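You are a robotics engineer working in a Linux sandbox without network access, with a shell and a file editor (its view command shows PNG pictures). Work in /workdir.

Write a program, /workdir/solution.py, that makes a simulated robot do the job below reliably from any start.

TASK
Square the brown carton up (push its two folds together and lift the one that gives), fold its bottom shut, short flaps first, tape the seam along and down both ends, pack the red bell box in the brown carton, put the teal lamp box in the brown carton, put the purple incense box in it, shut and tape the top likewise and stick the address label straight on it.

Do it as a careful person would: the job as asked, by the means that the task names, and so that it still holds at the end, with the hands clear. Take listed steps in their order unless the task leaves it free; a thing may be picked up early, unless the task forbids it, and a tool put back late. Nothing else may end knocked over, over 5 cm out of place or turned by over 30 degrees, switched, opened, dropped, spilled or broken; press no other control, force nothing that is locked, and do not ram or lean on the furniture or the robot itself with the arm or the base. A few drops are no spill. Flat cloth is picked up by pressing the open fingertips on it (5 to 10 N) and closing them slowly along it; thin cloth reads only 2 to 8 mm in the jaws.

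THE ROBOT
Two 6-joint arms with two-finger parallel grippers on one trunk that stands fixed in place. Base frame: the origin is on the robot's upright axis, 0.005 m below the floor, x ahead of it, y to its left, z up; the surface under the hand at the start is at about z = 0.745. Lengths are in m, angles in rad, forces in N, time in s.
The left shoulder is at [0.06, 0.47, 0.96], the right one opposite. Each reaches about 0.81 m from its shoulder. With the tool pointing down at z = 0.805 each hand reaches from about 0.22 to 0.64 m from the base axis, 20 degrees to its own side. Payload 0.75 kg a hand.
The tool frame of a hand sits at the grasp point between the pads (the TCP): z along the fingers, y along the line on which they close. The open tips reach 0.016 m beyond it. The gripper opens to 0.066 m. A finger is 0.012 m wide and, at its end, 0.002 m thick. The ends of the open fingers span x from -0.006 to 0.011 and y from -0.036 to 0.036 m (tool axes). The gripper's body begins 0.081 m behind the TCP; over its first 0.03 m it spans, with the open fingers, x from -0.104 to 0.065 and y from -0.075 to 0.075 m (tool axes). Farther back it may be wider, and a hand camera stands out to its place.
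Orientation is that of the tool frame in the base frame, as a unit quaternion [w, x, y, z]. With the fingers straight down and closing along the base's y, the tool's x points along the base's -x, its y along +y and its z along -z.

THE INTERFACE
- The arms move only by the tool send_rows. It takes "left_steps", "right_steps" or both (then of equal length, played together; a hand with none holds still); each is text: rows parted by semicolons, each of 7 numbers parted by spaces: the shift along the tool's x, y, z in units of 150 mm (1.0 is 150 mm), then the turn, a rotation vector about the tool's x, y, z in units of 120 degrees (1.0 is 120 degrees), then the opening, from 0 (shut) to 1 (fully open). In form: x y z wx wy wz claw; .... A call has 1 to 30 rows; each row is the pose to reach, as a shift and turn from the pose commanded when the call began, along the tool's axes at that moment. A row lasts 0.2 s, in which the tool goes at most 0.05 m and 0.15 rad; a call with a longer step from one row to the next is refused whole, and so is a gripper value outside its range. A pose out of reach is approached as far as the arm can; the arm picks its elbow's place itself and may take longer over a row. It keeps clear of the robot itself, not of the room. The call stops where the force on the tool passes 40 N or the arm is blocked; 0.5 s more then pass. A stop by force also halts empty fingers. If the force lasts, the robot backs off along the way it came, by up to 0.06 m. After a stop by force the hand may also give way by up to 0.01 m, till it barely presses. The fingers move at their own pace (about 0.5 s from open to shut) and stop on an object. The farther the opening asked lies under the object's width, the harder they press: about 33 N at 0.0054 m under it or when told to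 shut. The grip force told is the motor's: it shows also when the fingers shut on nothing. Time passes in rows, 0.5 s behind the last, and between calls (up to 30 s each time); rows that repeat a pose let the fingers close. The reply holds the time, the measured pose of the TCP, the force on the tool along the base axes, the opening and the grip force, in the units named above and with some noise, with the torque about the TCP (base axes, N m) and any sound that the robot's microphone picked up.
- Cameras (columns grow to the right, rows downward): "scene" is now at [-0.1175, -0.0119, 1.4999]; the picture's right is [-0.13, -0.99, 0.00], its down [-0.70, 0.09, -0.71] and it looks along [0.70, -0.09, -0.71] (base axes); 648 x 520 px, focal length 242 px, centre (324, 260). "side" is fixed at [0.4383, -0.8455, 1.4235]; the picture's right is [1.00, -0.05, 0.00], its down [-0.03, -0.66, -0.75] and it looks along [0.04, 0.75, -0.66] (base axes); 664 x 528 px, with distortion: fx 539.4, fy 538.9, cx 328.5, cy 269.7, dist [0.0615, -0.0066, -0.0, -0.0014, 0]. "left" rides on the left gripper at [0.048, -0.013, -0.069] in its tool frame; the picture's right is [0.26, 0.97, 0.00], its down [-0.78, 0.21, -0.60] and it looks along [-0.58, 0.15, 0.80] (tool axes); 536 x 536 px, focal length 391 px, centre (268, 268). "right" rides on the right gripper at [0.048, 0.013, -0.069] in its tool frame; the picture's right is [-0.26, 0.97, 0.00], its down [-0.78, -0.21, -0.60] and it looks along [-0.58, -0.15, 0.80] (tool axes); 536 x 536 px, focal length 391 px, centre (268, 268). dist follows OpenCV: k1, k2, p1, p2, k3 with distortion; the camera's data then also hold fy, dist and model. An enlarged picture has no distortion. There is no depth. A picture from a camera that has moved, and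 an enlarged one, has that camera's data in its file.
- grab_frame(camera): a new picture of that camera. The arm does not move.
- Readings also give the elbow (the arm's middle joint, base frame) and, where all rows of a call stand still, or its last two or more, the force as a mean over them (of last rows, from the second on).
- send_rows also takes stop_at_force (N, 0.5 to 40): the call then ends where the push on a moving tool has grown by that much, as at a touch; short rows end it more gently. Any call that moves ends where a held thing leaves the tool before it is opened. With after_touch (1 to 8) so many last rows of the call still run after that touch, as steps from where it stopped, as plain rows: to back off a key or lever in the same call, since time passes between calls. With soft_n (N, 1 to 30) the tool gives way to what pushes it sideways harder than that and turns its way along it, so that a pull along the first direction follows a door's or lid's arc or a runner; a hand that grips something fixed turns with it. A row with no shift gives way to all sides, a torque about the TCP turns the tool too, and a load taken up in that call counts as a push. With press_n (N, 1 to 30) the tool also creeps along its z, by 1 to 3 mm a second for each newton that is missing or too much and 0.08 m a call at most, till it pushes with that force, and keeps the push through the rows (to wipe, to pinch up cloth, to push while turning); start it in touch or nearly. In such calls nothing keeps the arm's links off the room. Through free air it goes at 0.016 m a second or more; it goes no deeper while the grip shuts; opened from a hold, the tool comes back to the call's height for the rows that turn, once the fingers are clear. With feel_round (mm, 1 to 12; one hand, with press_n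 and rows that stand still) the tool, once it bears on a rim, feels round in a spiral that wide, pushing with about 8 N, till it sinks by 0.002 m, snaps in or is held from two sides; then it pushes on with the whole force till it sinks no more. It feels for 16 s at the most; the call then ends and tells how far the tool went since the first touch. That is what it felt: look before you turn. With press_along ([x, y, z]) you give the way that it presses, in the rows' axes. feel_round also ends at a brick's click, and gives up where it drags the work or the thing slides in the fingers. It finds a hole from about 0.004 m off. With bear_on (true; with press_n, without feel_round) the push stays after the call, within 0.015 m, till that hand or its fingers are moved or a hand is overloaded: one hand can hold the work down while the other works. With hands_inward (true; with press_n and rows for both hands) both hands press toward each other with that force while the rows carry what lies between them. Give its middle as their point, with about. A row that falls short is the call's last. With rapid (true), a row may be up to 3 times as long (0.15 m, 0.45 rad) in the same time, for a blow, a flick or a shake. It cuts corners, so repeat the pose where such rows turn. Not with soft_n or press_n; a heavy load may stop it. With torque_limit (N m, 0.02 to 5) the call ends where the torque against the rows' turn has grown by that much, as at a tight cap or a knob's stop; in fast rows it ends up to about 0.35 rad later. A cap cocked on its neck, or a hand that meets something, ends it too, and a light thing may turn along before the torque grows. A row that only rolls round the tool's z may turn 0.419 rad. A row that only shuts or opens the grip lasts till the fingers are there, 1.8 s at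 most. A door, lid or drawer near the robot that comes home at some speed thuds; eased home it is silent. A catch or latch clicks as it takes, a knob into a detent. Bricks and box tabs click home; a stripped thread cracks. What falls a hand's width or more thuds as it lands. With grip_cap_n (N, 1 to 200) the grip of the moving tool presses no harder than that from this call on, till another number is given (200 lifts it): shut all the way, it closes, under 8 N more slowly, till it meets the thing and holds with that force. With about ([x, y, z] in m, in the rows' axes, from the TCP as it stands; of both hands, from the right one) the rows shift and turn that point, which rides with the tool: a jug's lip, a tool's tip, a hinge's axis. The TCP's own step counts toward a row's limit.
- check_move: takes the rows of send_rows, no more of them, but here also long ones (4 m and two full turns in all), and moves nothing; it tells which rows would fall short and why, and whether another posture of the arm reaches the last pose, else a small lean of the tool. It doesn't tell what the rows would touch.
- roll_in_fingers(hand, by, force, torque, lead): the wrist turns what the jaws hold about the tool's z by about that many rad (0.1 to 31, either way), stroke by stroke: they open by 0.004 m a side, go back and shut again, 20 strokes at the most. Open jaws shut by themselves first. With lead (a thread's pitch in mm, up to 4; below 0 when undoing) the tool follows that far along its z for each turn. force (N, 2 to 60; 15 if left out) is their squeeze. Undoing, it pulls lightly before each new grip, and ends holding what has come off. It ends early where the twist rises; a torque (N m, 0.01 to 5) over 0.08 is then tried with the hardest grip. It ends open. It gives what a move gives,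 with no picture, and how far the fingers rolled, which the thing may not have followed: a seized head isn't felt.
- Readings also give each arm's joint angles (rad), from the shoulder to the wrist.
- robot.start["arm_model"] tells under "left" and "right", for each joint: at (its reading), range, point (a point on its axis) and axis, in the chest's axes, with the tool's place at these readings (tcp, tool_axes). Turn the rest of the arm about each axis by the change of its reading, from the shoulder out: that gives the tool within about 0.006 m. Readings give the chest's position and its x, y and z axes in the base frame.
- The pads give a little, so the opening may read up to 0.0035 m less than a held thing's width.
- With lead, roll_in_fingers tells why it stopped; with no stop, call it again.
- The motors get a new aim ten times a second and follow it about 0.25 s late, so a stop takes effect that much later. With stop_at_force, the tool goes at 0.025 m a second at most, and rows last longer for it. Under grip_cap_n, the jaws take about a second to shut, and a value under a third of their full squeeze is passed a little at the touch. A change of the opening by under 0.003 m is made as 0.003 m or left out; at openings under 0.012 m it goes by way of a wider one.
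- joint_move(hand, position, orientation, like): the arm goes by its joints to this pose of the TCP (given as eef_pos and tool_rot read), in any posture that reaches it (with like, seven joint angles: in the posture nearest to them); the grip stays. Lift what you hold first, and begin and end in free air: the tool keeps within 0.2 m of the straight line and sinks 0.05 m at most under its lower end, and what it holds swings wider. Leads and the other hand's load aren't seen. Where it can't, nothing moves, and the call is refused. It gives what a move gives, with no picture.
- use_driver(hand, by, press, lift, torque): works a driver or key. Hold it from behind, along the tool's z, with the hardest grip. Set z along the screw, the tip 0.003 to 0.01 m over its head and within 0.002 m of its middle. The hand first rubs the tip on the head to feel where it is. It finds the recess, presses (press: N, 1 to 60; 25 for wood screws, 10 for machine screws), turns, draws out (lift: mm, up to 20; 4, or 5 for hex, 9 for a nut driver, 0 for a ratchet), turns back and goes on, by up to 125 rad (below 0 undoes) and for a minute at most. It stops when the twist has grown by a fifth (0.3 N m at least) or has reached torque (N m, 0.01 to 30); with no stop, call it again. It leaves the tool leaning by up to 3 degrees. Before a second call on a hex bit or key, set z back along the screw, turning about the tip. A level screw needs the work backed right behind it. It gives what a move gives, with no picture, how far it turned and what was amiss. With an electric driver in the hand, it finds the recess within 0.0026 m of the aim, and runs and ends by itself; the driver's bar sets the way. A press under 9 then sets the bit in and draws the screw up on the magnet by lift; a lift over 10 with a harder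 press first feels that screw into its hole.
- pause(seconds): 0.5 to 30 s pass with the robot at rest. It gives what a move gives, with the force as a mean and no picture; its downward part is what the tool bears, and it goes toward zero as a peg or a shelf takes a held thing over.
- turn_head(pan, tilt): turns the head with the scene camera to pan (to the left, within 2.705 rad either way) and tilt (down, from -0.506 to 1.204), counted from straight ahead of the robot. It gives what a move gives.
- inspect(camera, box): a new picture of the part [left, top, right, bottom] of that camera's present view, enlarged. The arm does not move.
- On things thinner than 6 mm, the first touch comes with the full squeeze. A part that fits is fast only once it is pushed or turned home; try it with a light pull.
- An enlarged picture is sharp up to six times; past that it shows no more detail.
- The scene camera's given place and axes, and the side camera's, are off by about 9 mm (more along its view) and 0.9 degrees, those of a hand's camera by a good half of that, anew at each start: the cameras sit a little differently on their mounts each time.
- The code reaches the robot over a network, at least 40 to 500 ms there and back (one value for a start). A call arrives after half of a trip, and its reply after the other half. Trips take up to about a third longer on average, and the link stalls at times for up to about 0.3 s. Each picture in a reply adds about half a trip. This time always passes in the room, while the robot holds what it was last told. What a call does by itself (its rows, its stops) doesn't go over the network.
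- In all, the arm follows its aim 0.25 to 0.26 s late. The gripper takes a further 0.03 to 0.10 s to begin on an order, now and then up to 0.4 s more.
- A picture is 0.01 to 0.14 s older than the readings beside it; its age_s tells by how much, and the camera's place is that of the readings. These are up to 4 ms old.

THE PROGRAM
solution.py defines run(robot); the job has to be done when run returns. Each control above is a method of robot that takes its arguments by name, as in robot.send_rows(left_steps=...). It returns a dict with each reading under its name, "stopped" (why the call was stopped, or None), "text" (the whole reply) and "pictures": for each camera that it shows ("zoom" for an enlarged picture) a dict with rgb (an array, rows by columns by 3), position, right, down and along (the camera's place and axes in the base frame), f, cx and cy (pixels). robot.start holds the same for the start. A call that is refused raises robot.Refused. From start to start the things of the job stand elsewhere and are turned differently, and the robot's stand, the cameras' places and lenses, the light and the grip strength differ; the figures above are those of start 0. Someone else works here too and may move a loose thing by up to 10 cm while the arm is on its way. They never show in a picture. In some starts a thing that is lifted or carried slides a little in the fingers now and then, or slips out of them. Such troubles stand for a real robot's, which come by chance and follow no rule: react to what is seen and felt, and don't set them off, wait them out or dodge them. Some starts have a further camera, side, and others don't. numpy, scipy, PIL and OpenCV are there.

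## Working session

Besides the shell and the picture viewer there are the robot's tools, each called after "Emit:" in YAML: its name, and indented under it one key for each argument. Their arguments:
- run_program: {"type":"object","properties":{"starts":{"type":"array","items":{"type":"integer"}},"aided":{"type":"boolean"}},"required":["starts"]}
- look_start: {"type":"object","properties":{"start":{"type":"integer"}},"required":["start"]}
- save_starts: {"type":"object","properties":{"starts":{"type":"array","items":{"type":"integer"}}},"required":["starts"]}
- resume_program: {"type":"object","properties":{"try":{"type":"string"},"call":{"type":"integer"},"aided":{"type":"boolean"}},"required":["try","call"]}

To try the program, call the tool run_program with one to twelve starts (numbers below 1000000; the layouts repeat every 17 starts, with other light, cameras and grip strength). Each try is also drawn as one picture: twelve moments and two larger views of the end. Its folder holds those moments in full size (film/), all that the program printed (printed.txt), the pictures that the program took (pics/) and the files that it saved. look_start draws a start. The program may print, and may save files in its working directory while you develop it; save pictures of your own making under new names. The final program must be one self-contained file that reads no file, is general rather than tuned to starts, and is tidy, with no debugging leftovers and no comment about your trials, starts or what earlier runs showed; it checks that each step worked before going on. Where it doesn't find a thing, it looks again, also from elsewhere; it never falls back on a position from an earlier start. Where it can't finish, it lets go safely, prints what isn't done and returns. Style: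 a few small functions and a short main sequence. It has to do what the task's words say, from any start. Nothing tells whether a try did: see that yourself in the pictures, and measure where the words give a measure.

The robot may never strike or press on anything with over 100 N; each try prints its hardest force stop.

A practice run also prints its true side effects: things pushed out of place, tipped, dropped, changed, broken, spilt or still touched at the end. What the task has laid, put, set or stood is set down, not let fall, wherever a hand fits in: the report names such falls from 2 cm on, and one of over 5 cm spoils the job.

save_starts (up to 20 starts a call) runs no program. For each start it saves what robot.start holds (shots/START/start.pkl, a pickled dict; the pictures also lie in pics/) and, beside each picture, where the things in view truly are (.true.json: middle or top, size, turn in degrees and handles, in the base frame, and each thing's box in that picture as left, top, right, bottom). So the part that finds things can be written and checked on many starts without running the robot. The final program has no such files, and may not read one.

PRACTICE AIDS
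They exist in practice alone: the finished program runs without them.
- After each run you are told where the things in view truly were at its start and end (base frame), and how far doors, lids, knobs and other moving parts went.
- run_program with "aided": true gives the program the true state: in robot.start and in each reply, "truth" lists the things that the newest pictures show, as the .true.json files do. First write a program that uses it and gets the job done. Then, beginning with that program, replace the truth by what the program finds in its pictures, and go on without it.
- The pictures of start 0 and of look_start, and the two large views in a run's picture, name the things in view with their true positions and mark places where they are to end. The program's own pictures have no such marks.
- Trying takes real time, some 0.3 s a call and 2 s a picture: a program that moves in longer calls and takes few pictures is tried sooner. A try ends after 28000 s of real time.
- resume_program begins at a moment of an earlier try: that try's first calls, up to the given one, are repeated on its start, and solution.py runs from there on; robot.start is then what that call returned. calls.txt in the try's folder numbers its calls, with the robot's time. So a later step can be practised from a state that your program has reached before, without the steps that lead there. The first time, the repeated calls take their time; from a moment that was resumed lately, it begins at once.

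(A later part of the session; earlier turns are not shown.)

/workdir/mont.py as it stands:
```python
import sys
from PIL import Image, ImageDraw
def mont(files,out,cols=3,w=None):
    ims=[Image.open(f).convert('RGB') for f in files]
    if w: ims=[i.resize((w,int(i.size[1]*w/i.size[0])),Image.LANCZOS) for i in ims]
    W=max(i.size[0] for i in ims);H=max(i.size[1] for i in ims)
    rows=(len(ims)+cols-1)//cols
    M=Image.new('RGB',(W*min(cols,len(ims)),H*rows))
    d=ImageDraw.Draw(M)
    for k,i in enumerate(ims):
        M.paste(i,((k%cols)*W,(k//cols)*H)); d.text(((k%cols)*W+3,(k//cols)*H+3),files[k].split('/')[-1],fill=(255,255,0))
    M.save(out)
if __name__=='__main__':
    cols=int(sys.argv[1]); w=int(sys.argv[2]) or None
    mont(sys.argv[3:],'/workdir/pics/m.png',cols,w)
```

View /workdir/pics/m.png

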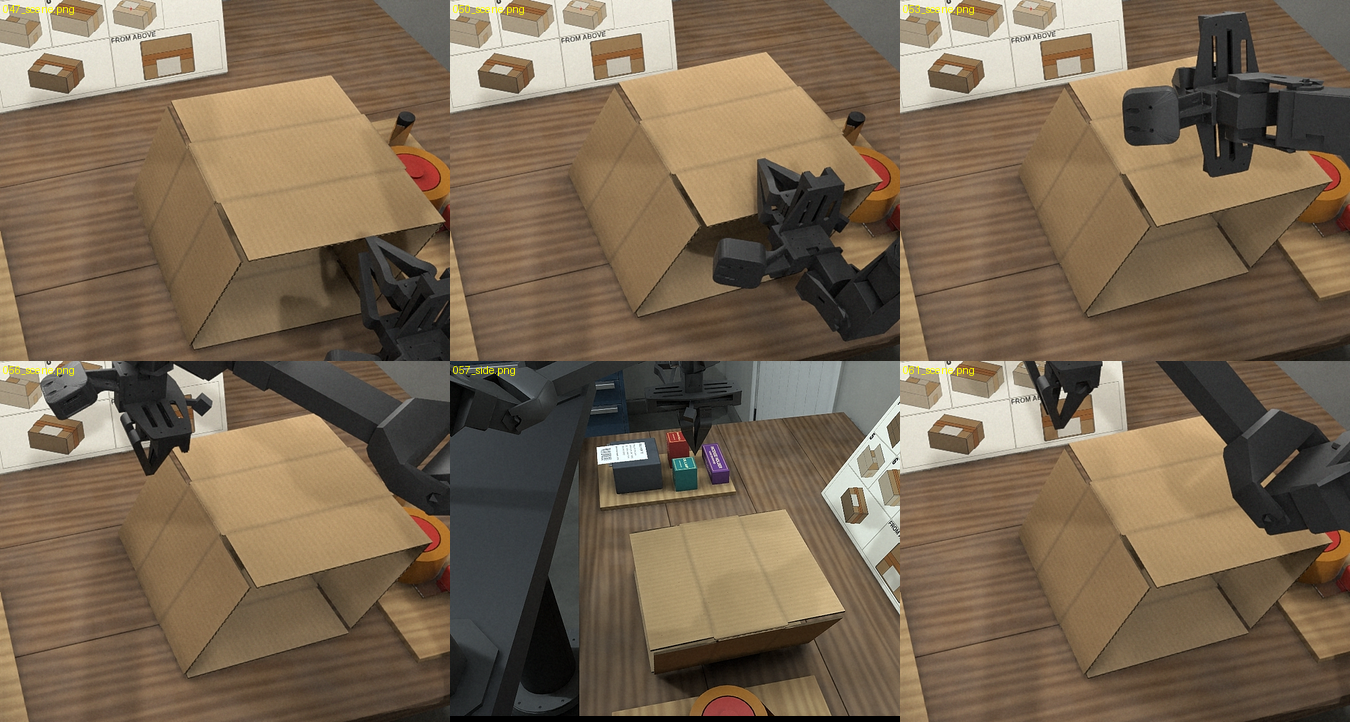

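```bash
cd /workdir; cat dev/core.py; cat dev/dbg.py; cat solution.py; cat show.sh
```

```text
import numpy as np
import cv2
from scipy.optimize import least_squares
from scipy.spatial.transform import Rotation

X, Y, Z = np.eye(3)


class Failed(Exception):
    """A step of the job could not be done."""


# ---------------------------------------------------------------- geometry

def unit(v):
    return np.asarray(v, float) / np.linalg.norm(v)


def turn(vector):
    return Rotation.from_rotvec(vector).as_matrix()


def rot(axis, degrees):
    return turn(unit(axis) * np.radians(degrees))


def rotvec(R):
    return Rotation.from_matrix(R).as_rotvec()


def frame(z, y):
    """Tool axes with the fingers along z that close along y."""
    z = unit(z)
    y = unit(y - z * (y @ z))
    return np.column_stack([np.cross(y, z), y, z])


def between(a, b, step, swing):
    """Poses from a (left out) to b, at most step metres and swing radians apart."""
    spin = rotvec(a[1].T @ b[1])
    n = int(np.ceil(max(np.linalg.norm(b[0] - a[0]) / step, np.linalg.norm(spin) / swing, 1e-6)))
    return [(a[0] + k / n * (b[0] - a[0]), a[1] @ turn(k / n * spin)) for k in range(1, n + 1)]


# ---------------------------------------------------------------- arms

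UPPER, FORE, HAND = np.array([0.06, 0, 0.3]), 0.3, 0.1997
TOOL = np.array([[0, 0, 1], [0, 1, 0], [-1, 0, 0.0]])
LOWEST = np.array([-3.054, -1.815, 0.035, -3.054, -1.832, -3.054])
HIGHEST = np.array([3.054, 1.221, 3.106, 3.054, 2.199, 3.054])
JAWS = 0.066
# A joint comes to rest off its command by its sag (linear in the levers of elbow,
# wrist, hand and camera) and by its friction, which grows with that sag.
SAG = np.array([[0, 0, 0, 0], [0.0334, -0.0033, 0.0276, -0.0035], [0, -0.0027, 0.028, -0.0077],
                [0, 0, 0.0728, 0.0118], [0, 0, 0.0233, 0.0118], [0, 0, 0, 0.025]])
BIAS = np.array([0, 0.0078, -0.0025, 0, 0, 0])
FRICTION = np.array([0.0028, 0.0107, 0.0053, 0.0032, 0.0043, 0.0038])
LOAD_FRICTION = np.array([0, 0.593, 0.384, 0, 0, 0])
STIFFNESS = np.array([170, 170, 300, 60, 150, 18.0])


class Arm:
    """One arm: its true pose, and the commands that bring it to a true pose."""

    def __init__(self, name, reply):
        self.name = name
        self.side = 1 if name == "left" else -1
        self.shoulder = np.array([0.06, 0.47 * self.side, 0.96])
        self.signs = np.array([-self.side, 1, 1, -self.side, 1, -self.side])
        self.offsets = np.zeros(6)
        self.mount = np.zeros(6)
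        self.weight = 0.0
        self.grip = min(1.0, reply[name + "_width"] / JAWS)
        self.read(reply)
        self.halt()

    def read(self, reply):
        w, x, y, z = reply[self.name + "_tool_rot"]
        self.told = np.array(reply[self.name + "_eef_pos"]), Rotation.from_quat([x, y, z, w]).as_matrix()
        angles = np.delete(reply[self.name + "_joint angles"], 2) * self.signs
        self.q = self.angles(*self.told, angles)
        self.width = reply[self.name + "_width"]
        self.force = np.array(reply[self.name + "_wrist_force"])

    def halt(self):
        self.aim, self.goal, self.heading = self.told, self.pose, np.zeros(6)
        self.push = np.zeros(3)

    @property
    def pose(self):
        return self.chain(self.q + self.offsets)[:2]

    def chain(self, q):
        """Tool place and axes, and each joint's axis and place, at joint angles q."""
        waist = turn(q[0] * Z)
        elbow = self.shoulder + waist @ turn(q[1] * Y) @ UPPER
        fore = waist @ turn((q[1] + q[2] - np.pi / 2) * Y)
        wrist = elbow + FORE * fore[:, 0]
        rolled = fore @ turn(q[3] * X)
        hand = rolled @ turn(q[4] * Y) @ turn(q[5] * X)
        axes = np.array([Z, waist[:, 1], waist[:, 1], fore[:, 0], rolled[:, 1], hand[:, 0]])
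        places = np.array([self.shoulder, self.shoulder, elbow, wrist, wrist, wrist])
        return wrist + HAND * hand[:, 0], hand @ TOOL, axes, places

    def reach(self, p, R):
        return np.linalg.norm(p - HAND * R[:, 2] - self.shoulder)

    def angles(self, p, R, near):
        """The joint angles of a tool pose, in the wrist posture closest to near."""
        wrist = p - HAND * R[:, 2] - self.shoulder
        upper, bend = np.linalg.norm(UPPER), np.arctan2(UPPER[0], UPPER[2])
        far = min(np.linalg.norm(wrist), upper + FORE - 1e-6)
        waist = np.arctan2(wrist[1], wrist[0])
        lift = np.arctan2(np.hypot(*wrist[:2]), wrist[2]) - bend
        lift -= np.arccos((upper ** 2 + far ** 2 - FORE ** 2) / (2 * upper * far))
        elbow = np.pi + bend - np.arccos((upper ** 2 + FORE ** 2 - far ** 2) / (2 * upper * FORE))
        M = (turn(waist * Z) @ turn((lift + elbow - np.pi / 2) * Y)).T @ R @ TOOL.T
        one = np.array([np.arctan2(M[1, 0], -M[2, 0]), np.arccos(np.clip(M[0, 0], -1, 1)),
                        np.arctan2(M[0, 1], M[0, 2])])
        other = one * [1, -1, 1] - np.pi * np.sign(one) * [1, 0, 1]
        return np.r_[waist, lift, elbow, min(one, other, key=lambda w: np.abs(w - near[3:]).sum())]

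    def command(self, q, push):
        """The pose to ask for so that the true joints reach q and the tool pushes with push."""
        p, R, axes, places = self.chain(q)
        spots = np.array([places[2], places[3], places[3] + 0.1 * R[:, 2]])
        arms = np.concatenate([spots[None] - places[:, None], np.tile(-0.1 * R[:, 0], (6, 1, 1))], axis=1)
        sag = (SAG * np.cross(arms, axes[:, None])[..., 2]).sum(axis=1)
        effort = np.cross(axes, p - places) @ (push + self.weight * Z) / STIFFNESS
        friction = FRICTION + LOAD_FRICTION * np.abs(sag)
        return self.chain(q - self.offsets - sag - BIAS + effort + self.heading * friction)[:2]

    def commands(self, path):
        """The commands for a path of (true pose, opening, push)."""
        q = self.angles(*self.goal, self.q)
        out = []
        for pose, grip, push in path:
            before, q = q, self.angles(*pose, q)
            motors = q - self.offsets
            if self.reach(*pose) > 0.6 or (motors < LOWEST).any() or (motors > HIGHEST).any():
                raise Failed(f"the {self.name} hand cannot reach {pose[0].round(3)} {self.reach(*pose):.3f} {motors.round(2)}")
            self.heading = np.clip(self.heading + (q - before) / 0.002, -1, 1)
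            out.append((self.command(q, push), grip))
        return out


class Body:
    """The robot with both arms."""

    def __init__(self, robot):
        self.robot = robot
        self.left, self.right = Arm("left", robot.start), Arm("right", robot.start)

    def call(self, control, **arguments):
        reply = getattr(self.robot, control)(**arguments)
        if "left_eef_pos" in reply:
            self.left.read(reply)
            self.right.read(reply)
        return reply

    def jump(self, arm, p, R, near=np.zeros(6)):
        """Go through free air by the joints."""
        q = arm.angles(p, R, near) - arm.offsets
        aim = arm.chain(q)[:2]
        x, y, z, w = Rotation.from_matrix(aim[1]).as_quat().tolist()
        reply = self.call("joint_move", hand=arm.name, position=aim[0].tolist(), orientation=[w, x, y, z],
                          like=np.insert(q * arm.signs, 2, 0).tolist())
        arm.halt()
        if reply["stopped"]:
            raise Failed(f"the {arm.name} arm met something on its way")
        arm.aim = aim

    def move(self, left=(), right=(), step=0.025, swing=0.1):
        """Lead the hands together through their waypoints; False if the robot stopped short.

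        A waypoint is (place, axes[, opening[, push]]).
        """
        ways = {arm: way for arm, way in ((self.left, left), (self.right, right)) if way}
        paths = {arm: [(arm.goal, arm.grip, arm.push)] for arm in ways}
        for i in range(max(map(len, ways.values()))):
            ends = {arm: way[min(i, len(way) - 1)] for arm, way in ways.items()}
            n = max(len(between(paths[arm][-1][0], end, step, swing)) for arm, end in ends.items())
            for arm, end in ends.items():
                (p, R), grip, push = paths[arm][-1]
                grip, more = end[2] if len(end) > 2 else grip, (end[3] if len(end) > 3 else 0) - push
                spin = rotvec(R.T @ end[1])
                paths[arm] += [((p + a * (end[0] - p), R @ turn(a * spin)), grip, push + a * more)
                               for a in np.arange(1, n + 1) / n]
        rows = self.close_rows({arm: arm.commands(path[1:]) for arm, path in paths.items()})
        for first in range(0, len(rows), 30):
            if not self.send(rows[first:first + 30]):
                return False
        for arm, path in paths.items():
            arm.goal, arm.grip, arm.push = path[-1]
        return True

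    @staticmethod
    def close_rows(commands):
        """The hands' commands as common rows, none longer than the robot takes."""
        rows, last = [], {arm: arm.aim for arm in commands}
        for aims in zip(*commands.values()):
            aims = dict(zip(commands, aims))
            parts = {arm: between(last[arm], aims[arm][0], 0.048, 0.145) for arm in aims}
            for k in range(max(map(len, parts.values()))):
                rows.append({arm: (part[min(k, len(part) - 1)], aims[arm][1]) for arm, part in parts.items()})
            last = {arm: aims[arm][0] for arm in aims}
        return rows

    def send(self, rows):
        steps = {}
        for arm in rows[0]:
            p0, R0 = arm.aim
            numbers = [np.r_[R0.T @ (p - p0) / 0.15, np.degrees(rotvec(R0.T @ R)) / 120, grip]
                       for (p, R), grip in (row[arm] for row in rows)]
            steps[arm.name + "_steps"] = ";".join(" ".join(f"{x:.5f}" for x in row) for row in numbers)
        stopped = self.call("send_rows", **steps)["stopped"]
        for arm, (aim, grip) in rows[-1].items():
            arm.aim, arm.grip = aim, grip
            if stopped:
                arm.halt()
        return not stopped

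    def go(self, arm, *way, **pace):
        return self.move(**{arm.name: way}, **pace)

    def open(self, arm, grip):
        return self.send([{arm: (arm.aim, grip)}])


def tips(point, R, grip, push=0, finger=0):
    """The waypoint that puts the fingertips' middle (or one finger, +1 or -1) on a point."""
    return point - R @ [0.003, finger * grip * JAWS / 2, 0.016], R, grip, push
"""Practice-only wrapper: logs, truth, saved pictures, resumable state."""
import pickle, json, os, copy
import numpy as np
from core import *
import core
np.set_printoptions(precision=4, suppress=True, linewidth=200)
def log(*a):
    with open('log.txt','a') as f: print(*a,file=f)
OFF0={'left':np.radians([-.06,-.11,-.33,-.38,.57,-4.43]),'right':np.radians([-1.44,-.25,-.01,3.52,1.35,-.77])}
def proj(pic,P):
    d=np.asarray(P,float)-np.array(pic['position']); z=d@np.array(pic['along'])
    return np.stack([pic['cx']+pic['f']*(d@np.array(pic['right']))/z,pic['cy']+pic['f']*(d@np.array(pic['down']))/z],-1)
class Dev(Body):
    def __init__(s,robot,state=None):
        s.n=0; s.truth={}; s.states={}; s.robot=robot
        if state and os.path.exists(f'/workdir/runs/{state[0]}/states.pkl'):
            s.states={k:v for k,v in pickle.load(open(f'/workdir/runs/{state[0]}/states.pkl','rb')).items() if k<=state[1]}
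            s.__dict__.update(copy.deepcopy(s.states[state[1]]))
        elif state:
            h=[h for h in pickle.load(open(f'/workdir/runs/{state[0]}/hist.pkl','rb')) if h['n']<=state[1]][-1]
            s.n=state[1]; s.truth=h['truth']; s.left,s.right=Arm('left',h['last']),Arm('right',h['last'])
            for a in (s.left,s.right): a.offsets=OFF0[a.name]; a.halt(); a.aim=tuple(h['cmd'][a.name][:2]); a.grip=h['cmd'][a.name][2]
        else:
            Body.__init__(s,robot); s.keep(robot.start)
            for a in (s.left,s.right): a.offsets=OFF0[a.name]; a.halt()
    def keep(s,r):
        for t in r.get('truth') or []: s.truth[t['name']]=dict(t,n=s.n)
    def save(s):
        s.states[s.n]=copy.deepcopy({k:v for k,v in s.__dict__.items() if k not in('robot','states')}); pickle.dump(s.states,open('states.pkl','wb'))
    def call(s,control,**k):
        s.save(); s.n+=1
        r=Body.call(s,control,**k); s.keep(r)
        extra=[l for l in r['text'].split('\n') if not l.startswith(('left_','right_','chest','head pan','time_s','left joints allow','right joints allow','taken','stops so far','stopped in')) and 'of its own' not in l]
        if extra or r['stopped']: log(f'[{s.n}] {control}:',r['stopped'],extra)
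        for cam,p in (r.get('pictures') or {}).items():
            os.makedirs('p',exist_ok=True); name=f"p/{s.n:03d}_{k.get('camera',cam)}"
            cv2.imwrite(name+'.png',p['rgb'][...,::-1]); json.dump({a:(v.tolist() if hasattr(v,'tolist') else v) for a,v in p.items() if a!='rgb'},open(name+'.json','w'))
        return r
    def st(s,tag='',arms='lr'):
        o=f'[{s.n}] {tag}'
        for a in (s.left,s.right):
            if a.name[0] in arms: o+=f" | {a.name[0]} {a.pose[0].round(3)} e{((a.pose[0]-a.goal[0])*1000).round().astype(int)} a{np.degrees(np.linalg.norm(rotvec(a.pose[1]@a.goal[1].T))):.1f} F{a.force.round().astype(int)} w{a.width*1000:.1f} r{a.reach(*a.pose):.2f}"
        log(o)
    def tr(s,tag=''):
        o=f'     {tag} '
        for n,t in sorted(s.truth.items()):
            if t['n']<s.n: continue
            if n=='brown carton': o+=f"carton {t['centre']} yaw{t['yaw']} tilt{t['tilt']} "
            elif 'now' in t and (abs(t['now'])>=1) and 'back wall' not in n: o+=''.join(w[0] for w in n.split()[2:])+f"={t['now']:.0f} "
        log(o)
    def view(s,P,half,cam='scene'):
        ref=pickle.load(open('/workdir/shots/0/start.pkl','rb'))['pictures'][cam]
        uv=proj(ref,P); k=ref['f']*half/((np.asarray(P)-ref['position'])@np.array(ref['along']))
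        return s.call('inspect',camera=cam,box=[int(x) for x in (max(0,uv[0]-1.25*k),max(0,uv[1]-k),min(2*ref['cx'],uv[0]+1.25*k),min(2*ref['cy']-12,uv[1]+k))])
    def rep(s,tag,P=None,half=0.22,arms='lr',cam='scene'):
        s.st(tag,arms); s.tr()
        if P is not None: s.view(P,half,cam)
        s.save()
import sys; sys.path.insert(0,'/workdir/dev')
from dbg import *
def run(robot):
    b=Dev(robot,('019_start0',43)); l,r=b.left,b.right
    Rz=rot(Z,6); v=Rz@X; u=-Rz@Y
    B=np.array([0.442,-0.331,0.914]); V=np.array([0.42,-0.25,0.9])
    b.move(left=[(l.goal[0]+0.15*Z,l.goal[1]),(l.goal[0]+0.22*Z+0.25*Y,l.goal[1])],right=[(r.goal[0]+0.05*Z,r.goal[1])])
    R=frame(v,-Z)
    b.jump(r,*tips(B-0.16*v+0.08*Z,R,1)[:2],near=np.array([0,0,0,-1.5,1,0]))
    b.go(r,tips(B-0.16*v,R,0.4)); b.rep('before',V,arms='r'); log(r.q)
    b.go(r,tips(B-0.036*v,R,0.4),step=0.01); b.rep('in',arms='r')
    b.open(r,0); b.rep('pinch',V,arms='r')
    G=B-0.036*v
    b.go(r,tips(G+0.04*Z,R,0),step=0.008); b.rep('lift',arms='r')
    b.go(r,tips(G+0.11*Z+0.03*v-0.05*u,rot(u,-30)@R,0),step=0.01,swing=0.05); b.rep('30',V,arms='r')
    b.go(r,tips(G+0.11*Z+0.04*v-0.1*u,rot(u,-60)@R,0),step=0.01,swing=0.05); b.rep('60',arms='r')
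    G=np.array([0.46,-0.15,0.745+0.176])
    b.go(r,tips(G+0.05*Z,rot(u,-90)@R,0),step=0.01,swing=0.05); b.rep('90',V,arms='r'); b.view(V,0.3,'side')
    b.go(r,tips(G,rot(u,-90)@R,0),step=0.006); b.rep('down',arms='r')
    b.open(r,0.4); b.go(r,tips(G+0.13*Z,rot(u,-90)@R,0.4),step=0.012); b.rep('free',V,arms='r')
#!/bin/bash
cd /workdir; d=$(ls -d runs/* | tail -1); cat $d/log.txt | cut -c1-400; rm -f pics/m.png; ls $d/p >/dev/null 2>&1 && python3 mont.py ${1:-3} ${2:-520} $d/p/*.png
```

```bash
cd /workdir; cat dev/kin.py; cat dev/lib.py; ls dev runs shots | head -100
```

```text
import numpy as np
from lib import *
SH={'left':np.array([0.06,0.47,0.96]),'right':np.array([0.06,-0.47,0.96])}
L1=np.hypot(0.3,0.06); A1=np.arctan2(0.06,0.3); L2=0.3; L3=0.1997
LO=np.array([-3.054,-1.815,0.035,-3.054,-1.8326,-3.054]); HI=np.array([3.054,1.2217,3.1067,3.054,2.199,3.054])
SG={'right':np.ones(6),'left':np.array([-1,1,1,-1,1,-1.])}
T0=np.array([[0,0,1],[0,1,0],[-1,0,0.]])
def Rx(a): c,s=np.cos(a),np.sin(a); return np.array([[1,0,0],[0,c,-s],[0,s,c]])
def Ry(a): c,s=np.cos(a),np.sin(a); return np.array([[c,0,s],[0,1,0],[-s,0,c]])
def Rz_(a): c,s=np.cos(a),np.sin(a); return np.array([[c,-s,0],[s,c,0],[0,0,1]])
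def fk(h,q,jac=False):
    q=np.asarray(q)*SG[h]
    R0=Rz_(q[0]); R1=R0@Ry(q[1]); E=SH[h]+R1@[0.06,0,0.3]
    R2=R1@Ry(q[2]-np.pi/2); W=E+R2@[L2,0,0]; R3=R2@Rx(q[3]); R4=R3@Ry(q[4]); R5=R4@Rx(q[5])
    p=W+R5@[L3,0,0]
    if not jac: return p,R5@T0
    ax=[Z,R0[:,1],R0[:,1],R2[:,0],R3[:,1],R4[:,0]]; pt=[SH[h],SH[h],E,W,W,W]
    J=np.array([np.r_[np.cross(a,p-o),a] for a,o in zip(ax,pt)]).T*SG[h]
    return p,R5@T0,J,E,W
def ik(h,p,R,near=None):
    W=p-L3*R[:,2]-SH[h]; q0=np.arctan2(W[1],W[0]); r=np.hypot(W[0],W[1]); d=np.hypot(r,W[2])
    if d>L1+L2: return None
    a=np.arccos((L1**2+d*d-L2**2)/(2*L1*d)); e=np.arccos((L1**2+L2**2-d*d)/(2*L1*L2))
    q1=np.arctan2(r,W[2])-a-A1; q2=np.pi-e+A1
    M=(Rz_(q0)@Ry(q1+q2-np.pi/2)).T@R@T0.T
    q4=np.arccos(np.clip(M[0,0],-1,1)); q3=np.arctan2(M[1,0],-M[2,0]); q5=np.arctan2(M[0,1],M[0,2])
    wrap=lambda x:(x+np.pi)%(2*np.pi)-np.pi
    S=[np.array([q0,q1,q2,q3,q4,q5])*SG[h],np.array([q0,q1,q2,wrap(q3+np.pi),-q4,wrap(q5+np.pi)])*SG[h]]
    if near is None: return min(S,key=lambda s:abs(s[3]))
    return min(S,key=lambda s:np.abs(s-near).sum())
def reach(h,p,R): return np.linalg.norm(p-L3*R[:,2]-SH[h])
def q6(r,h): return np.delete(np.array(r[h+'_joint angles']),2)
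def boxpts(lo,hi,step=0.01):
    g=[np.linspace(a,b,max(2,int(np.ceil(abs(b-a)/step))+1)) for a,b in zip(lo,hi)]
    P=np.stack(np.meshgrid(*g,indexing='ij'),-1); m=np.ones(P.shape[:3],bool); m[1:-1,1:-1,1:-1]=0
    return P[m]
def handpts(h,g):
    s=1 if h=='right' else -1
    parts={'bar':np.vstack([boxpts([-.02,-.075,-.10],[.025,.075,-.075]),boxpts([-.03,-.03,-.10],[.033,.03,-.09])]),
     'cam':boxpts([.046,s*.016-.011,-.09],[.066,s*.016+.011,-.069]),
     'd405':np.array([[x,y,z] for x,z in [(-.03,-.1),(-.05,-.11),(-.07,-.095),(-.088,-.082),(-.097,-.092),(-.104,-.104),(-.085,-.118),(-.066,-.128),(-.04,-.125)] for y in (-.025,-.008,.008,.025)]),
     'wrist':boxpts([-.03,-.028,-.23],[.03,.028,-.10],0.015)}
    f=[]
    for t in np.linspace(0,1,7):
        for x in (-.003-.019*t,.009+.021*t):
            for y in (.006*t,.002+.024*t):
                f+=[[x,k*(y+.033*g),.016-.058*t] for k in (1,-1)]
    f+=[[x,k*(.026+.033*g),z] for x in (-.02,.025) for k in (1,-1) for z in (-.055,-.07)]
    parts['fing']=np.array(f)
    return parts
def boxdist(P,c,R,half):
    d=np.abs((P-c)@R)-half
    return np.linalg.norm(np.maximum(d,0),axis=-1)+np.minimum(d.max(-1),0)
def obstacles(T):
    ob={}
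    for n in ('red bell box','teal lamp box','purple incense box','label feeder','order board','tape gun board'):
        if n in T: ob[n.split()[-2] if 'box' in n or 'board' in n else 'feeder']=(np.array(T[n]['centre']),rot(Z,T[n]['yaw']),np.array(T[n]['size'])/2)
    if 'red tape gun' in T:
        t=T['red tape gun']; R=rot(Z,t['yaw']); ob['roll']=(np.array(t['centre'])+R@[0.03,0.005,0],R,np.array([.05,.057,.029]))
    return ob
def clear(h,pose,ob,zt,lim=0.01):
    p,R,g=pose; out=[]
    for k,P in handpts(h,g).items():
        W=p+P@R.T
        if k!='fing' and W[:,2].min()-zt<lim: out.append(f'{k}-table {1000*(W[:,2].min()-zt):.0f}')
        for n,b in ob.items():
            d=boxdist(W,*b).min()
            if d<lim: out.append(f'{k}-{n} {1000*d:.0f}')
    return f'reach {reach(h,p,R):.3f} '+' '.join(out)
if __name__=='__main__':
    import glob
    for f in sorted(glob.glob('/workdir/runs/*/hist.pkl'))[:5]:
        H=pickle.load(open(f,'rb'))[-1]['last']
        for h in SH:
            p,R=fk(h,q6(H,h)); print(h,p-H[h+'_eef_pos'],Rot.from_matrix(R.T@q2R(H[h+'_tool_rot'])).magnitude(),ik(h,p,R,q6(H,h))-q6(H,h))
def check(b,h,poses):
    """log the worst reach / joint-limit trouble along poses"""
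    q=q6(b.last,h); bad=[]
    for i,t in enumerate(poses):
        s=ik(h,t[0],t[1],q)
        if s is None: bad.append(f'{i}:far{reach(h,t[0],t[1]):.3f}'); continue
        u=s*SG[h]
        if (u<LO).any() or (u>HI).any(): bad.append(f'{i}:lim{u.round(2)}')
        q=s
    return bad
import json, os, sys, time, pickle
import numpy as np
from scipy.spatial.transform import Rotation as Rot, Slerp
np.set_printoptions(precision=4, suppress=True, linewidth=200)
def log(*a):
    with open('log.txt','a') as f: print(*a,file=f)
def q2R(q): return Rot.from_quat([q[1],q[2],q[3],q[0]]).as_matrix()
def R2q(R):
    q=Rot.from_matrix(R).as_quat(); return [float(q[3]),float(q[0]),float(q[1]),float(q[2])]
def unit(v): v=np.asarray(v,float); return v/np.linalg.norm(v)
def rot(axis,deg): return Rot.from_rotvec(unit(axis)*np.radians(deg)).as_matrix()
def frame(z,y):
    z=unit(z); y=np.asarray(y,float); y=unit(y-z*(y@z)); return np.column_stack([np.cross(y,z),y,z])
X,Y,Z=np.eye(3)
DOWN=frame(-Z,Y)
class Bot:
    def __init__(s,robot,state=None):
        s.r=robot; s.last=robot.start; s.truth={}; s.n=0; s.hist=[]
        s.cmd={h:[np.array(s.last[h+'_eef_pos']),q2R(s.last[h+'_tool_rot']),min(1,s.last[h+'_width']/0.066)] for h in ('left','right')} if 'left_eef_pos' in s.last else None
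        if state:
            hist=pickle.load(open(f'/workdir/runs/{state[0]}/hist.pkl','rb'))
            s.hist=[h for h in hist if h['n']<=state[1]]
            s.cmd=s.hist[-1]['cmd']; s.n=state[1]; s.truth=dict(s.hist[-1]['truth']); s.last=s.hist[-1]['last']
        else: s.note(robot.start,'start',0)
    def note(s,r,name,inc=1):
        s.n+=inc
        for t in r.get('truth') or []: s.truth[t['name']]=dict(t,n=s.n)
        if 'left_eef_pos' in r: s.last={k:v for k,v in r.items() if k not in('pictures','truth')}
        s.hist.append(dict(n=s.n,name=name,cmd={h:[c[0].copy(),c[1].copy(),c[2]] for h,c in s.cmd.items()},truth=dict(s.truth),last=s.last,text=r['text']))
        pickle.dump(s.hist,open('hist.pkl','wb'))
        extra=[l for l in r['text'].split('\n') if not l.startswith(('left_','right_','chest','head pan','time_s','left joints allow','right joints allow','taken','stops so far','stopped in')) and 'of its own' not in l]
        if extra or r['stopped']: log(f'[{s.n}] {name}:',r['stopped'],extra)
        return r
    def call(s,name,**k): return s.note(getattr(s.r,name)(**k),name)
    def pos(s,h): return np.array(s.last[h+'_eef_pos'])
    def rotm(s,h): return q2R(s.last[h+'_tool_rot'])
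    def keep(s,p,cam):
        from PIL import Image
        os.makedirs('p',exist_ok=True); Image.fromarray(p['rgb']).save(f'p/{s.n:03d}_{cam}.png',compress_level=1)
        json.dump({k:(v.tolist() if hasattr(v,'tolist') else v) for k,v in p.items() if k!='rgb'},open(f'p/{s.n:03d}_{cam}.json','w')); return p
    def pic(s,cam): return s.keep(s.call('grab_frame',camera=cam)['pictures'][cam],cam)
    def zoom(s,cam,box): return s.keep(s.call('inspect',camera=cam,box=[int(b) for b in box])['pictures']['zoom'],cam+'z')
    def jump(s,h,p,R,like=None):
        k=dict(hand=h,position=[float(v) for v in p],orientation=R2q(R))
        if like is not None: k['like']=[float(v) for v in like]
        try: r=s.r.joint_move(**k)
        except s.r.Refused: s.n+=1; raise
        s.cmd[h][0]=np.array(p,float); s.cmd[h][1]=np.array(R)
        return s.note(r,'joint_move')
    def go(s,left=None,right=None,v=0.03,w=0.12,**opt):
        """left/right: list of waypoints (p,R,g); None entries keep. Both lists same length."""
        ways={h:x for h,x in (('left',left),('right',right)) if x is not None}
        ways={h:([x] if isinstance(x,tuple) else x) for h,x in ways.items()}
        cur={h:list(s.cmd[h]) for h in ways}; rows={h:[] for h in ways}
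        for i in range(max(len(x) for x in ways.values())):
            n=1; nxt={}
            for h,x in ways.items():
                t=tuple(x[min(i,len(x)-1)] or ())+(None,)*3
                nxt[h]=[cur[h][k] if t[k] is None else (np.asarray(t[k],float) if k<2 else t[k]) for k in range(3)]
                n=max(n,int(np.ceil(np.linalg.norm(nxt[h][0]-cur[h][0])/v-1e-6)),int(np.ceil(Rot.from_matrix(cur[h][1].T@nxt[h][1]).magnitude()/w-1e-6)))
            for h in ways:
                rv=Rot.from_matrix(cur[h][1].T@nxt[h][1]).as_rotvec()
                for k in range(1,n+1):
                    a=k/n; rows[h].append([cur[h][0]+a*(nxt[h][0]-cur[h][0]),cur[h][1]@Rot.from_rotvec(a*rv).as_matrix(),nxt[h][2]])
                cur[h]=nxt[h]
        N=len(next(iter(rows.values())))
        import kin
        for h in ways:
            bad=kin.check(s,h,rows[h])
            if bad: log('!!',h,len(bad),'of',N,bad[0],bad[-1])
        for a in range(0,N,30):
            k=dict(opt)
            for h in ways:
                p0,R0,_=s.cmd[h]
                k[h+'_steps']=';'.join(' '.join(f'{u:.5f}' for u in [*(R0.T@(p-p0)/0.15),*(Rot.from_matrix(R0.T@R).as_rotvec()/np.radians(120)),g]) for p,R,g in rows[h][a:a+30])
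            r=s.r.send_rows(**k)
            for h in ways: s.cmd[h]=list(rows[h][min(N,a+30)-1])
            if r['stopped']:
                for h in ways: s.cmd[h]=[np.array(r[h+'_eef_pos']),q2R(r[h+'_tool_rot']),s.cmd[h][2]]
            s.note(r,'send_rows')
            if r['stopped']: break
        return r
    def grip(s,h,g): return s.go(**{h:[(None,None,g)]})
    def st(s,tag=''):
        o=f'[{s.n}] {tag}'
        for h in ('left','right'):
            e=(s.pos(h)-s.cmd[h][0])*1000; a=np.degrees(Rot.from_matrix(s.rotm(h)@s.cmd[h][1].T).as_rotvec())
            o+=f" | {h[0]} {s.pos(h).round(3)} e{e.round(0)} a{a.round(1)} F{np.round(s.last[h+'_wrist_force'])} w{s.last[h+'_width']*1000:.1f}"
        log(o)
    def tr(s,tag=''):
        o=f'[{s.n}] {tag} '
        for n,t in s.truth.items():
            if t['n']<s.n: continue
            if n=='brown carton': o+=f"carton {t['centre']} yaw{t['yaw']} tilt{t['tilt']} "
            elif 'now' in t: o+=''.join(w[0] for w in n.split()[2:])+f"={t['now']:.0f} "
        log(o)
def project(pic,P):
    d=np.asarray(P,float)-np.array(pic['position']); z=d@np.array(pic['along'])
    return np.stack([pic['cx']+pic['f']*(d@np.array(pic['right']))/z,pic['cy']+pic['f']*(d@np.array(pic['down']))/z],-1)
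def ray(pic,uv):
    uv=np.asarray(uv,float)
    return (uv[...,:1]-pic['cx'])/pic['f']*np.array(pic['right'])+(uv[...,1:]-pic['cy'])/pic['f']*np.array(pic['down'])+np.array(pic['along'])
def onplane(pic,uv,z):
    d=ray(pic,uv); o=np.array(pic['position']); return o+d*((z-o[2])/d[...,2:])
def view(b,cam,ref,P,half):
    """zoom on point P with half-height in metres"""
    uv=project(ref,P); k=ref['f']*half/((np.asarray(P)-ref['position'])@np.array(ref['along']))
    return b.zoom(cam,[max(0,uv[0]-1.25*k),max(0,uv[1]-k),min(2*ref['cx'],uv[0]+1.25*k),min(2*ref['cy']-12,uv[1]+k)])
def gun(b,tag=''):
    t=b.truth['red tape gun']; R=b.rotm('right'); p=b.pos('right')
    log(f"[{b.n}] {tag} gun{'' if t['n']==b.n else ' OLD'} c{t['centre']} h{t['handles'][0]} yaw{t['yaw']} tilt{t['tilt']} foot{t['foot_top_z'][0]} | in tool: h{(R.T@(t['handles'][0]-p)*1000).round()} c-h{(R.T@(np.array(t['centre'])-t['handles'][0])*1000).round()}")
dev:
__pycache__
calfit.py
calfit2.py
core.py
dbg.py
handview.py
kin.py
kp.py
lib.py
ortho.py
pnp.pkl
pnp.py
servo.py
servofit.py

runs:
002_start0
003_start0
004_start0
005_start0
006_start0
007_start0
008_start0
009_start0
010_start0
011_start0
012_start0
013_start0
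014_start0
015_start0
016_start0
017_start0
018_start0
019_start0
020_start0
021_start0
022_start0
023_start0
024_start0
024_start1
024_start2
025_start0

shots:
0
1
10
11
12
13
14
15
16
2
3
4
5
6
7
8
9
```

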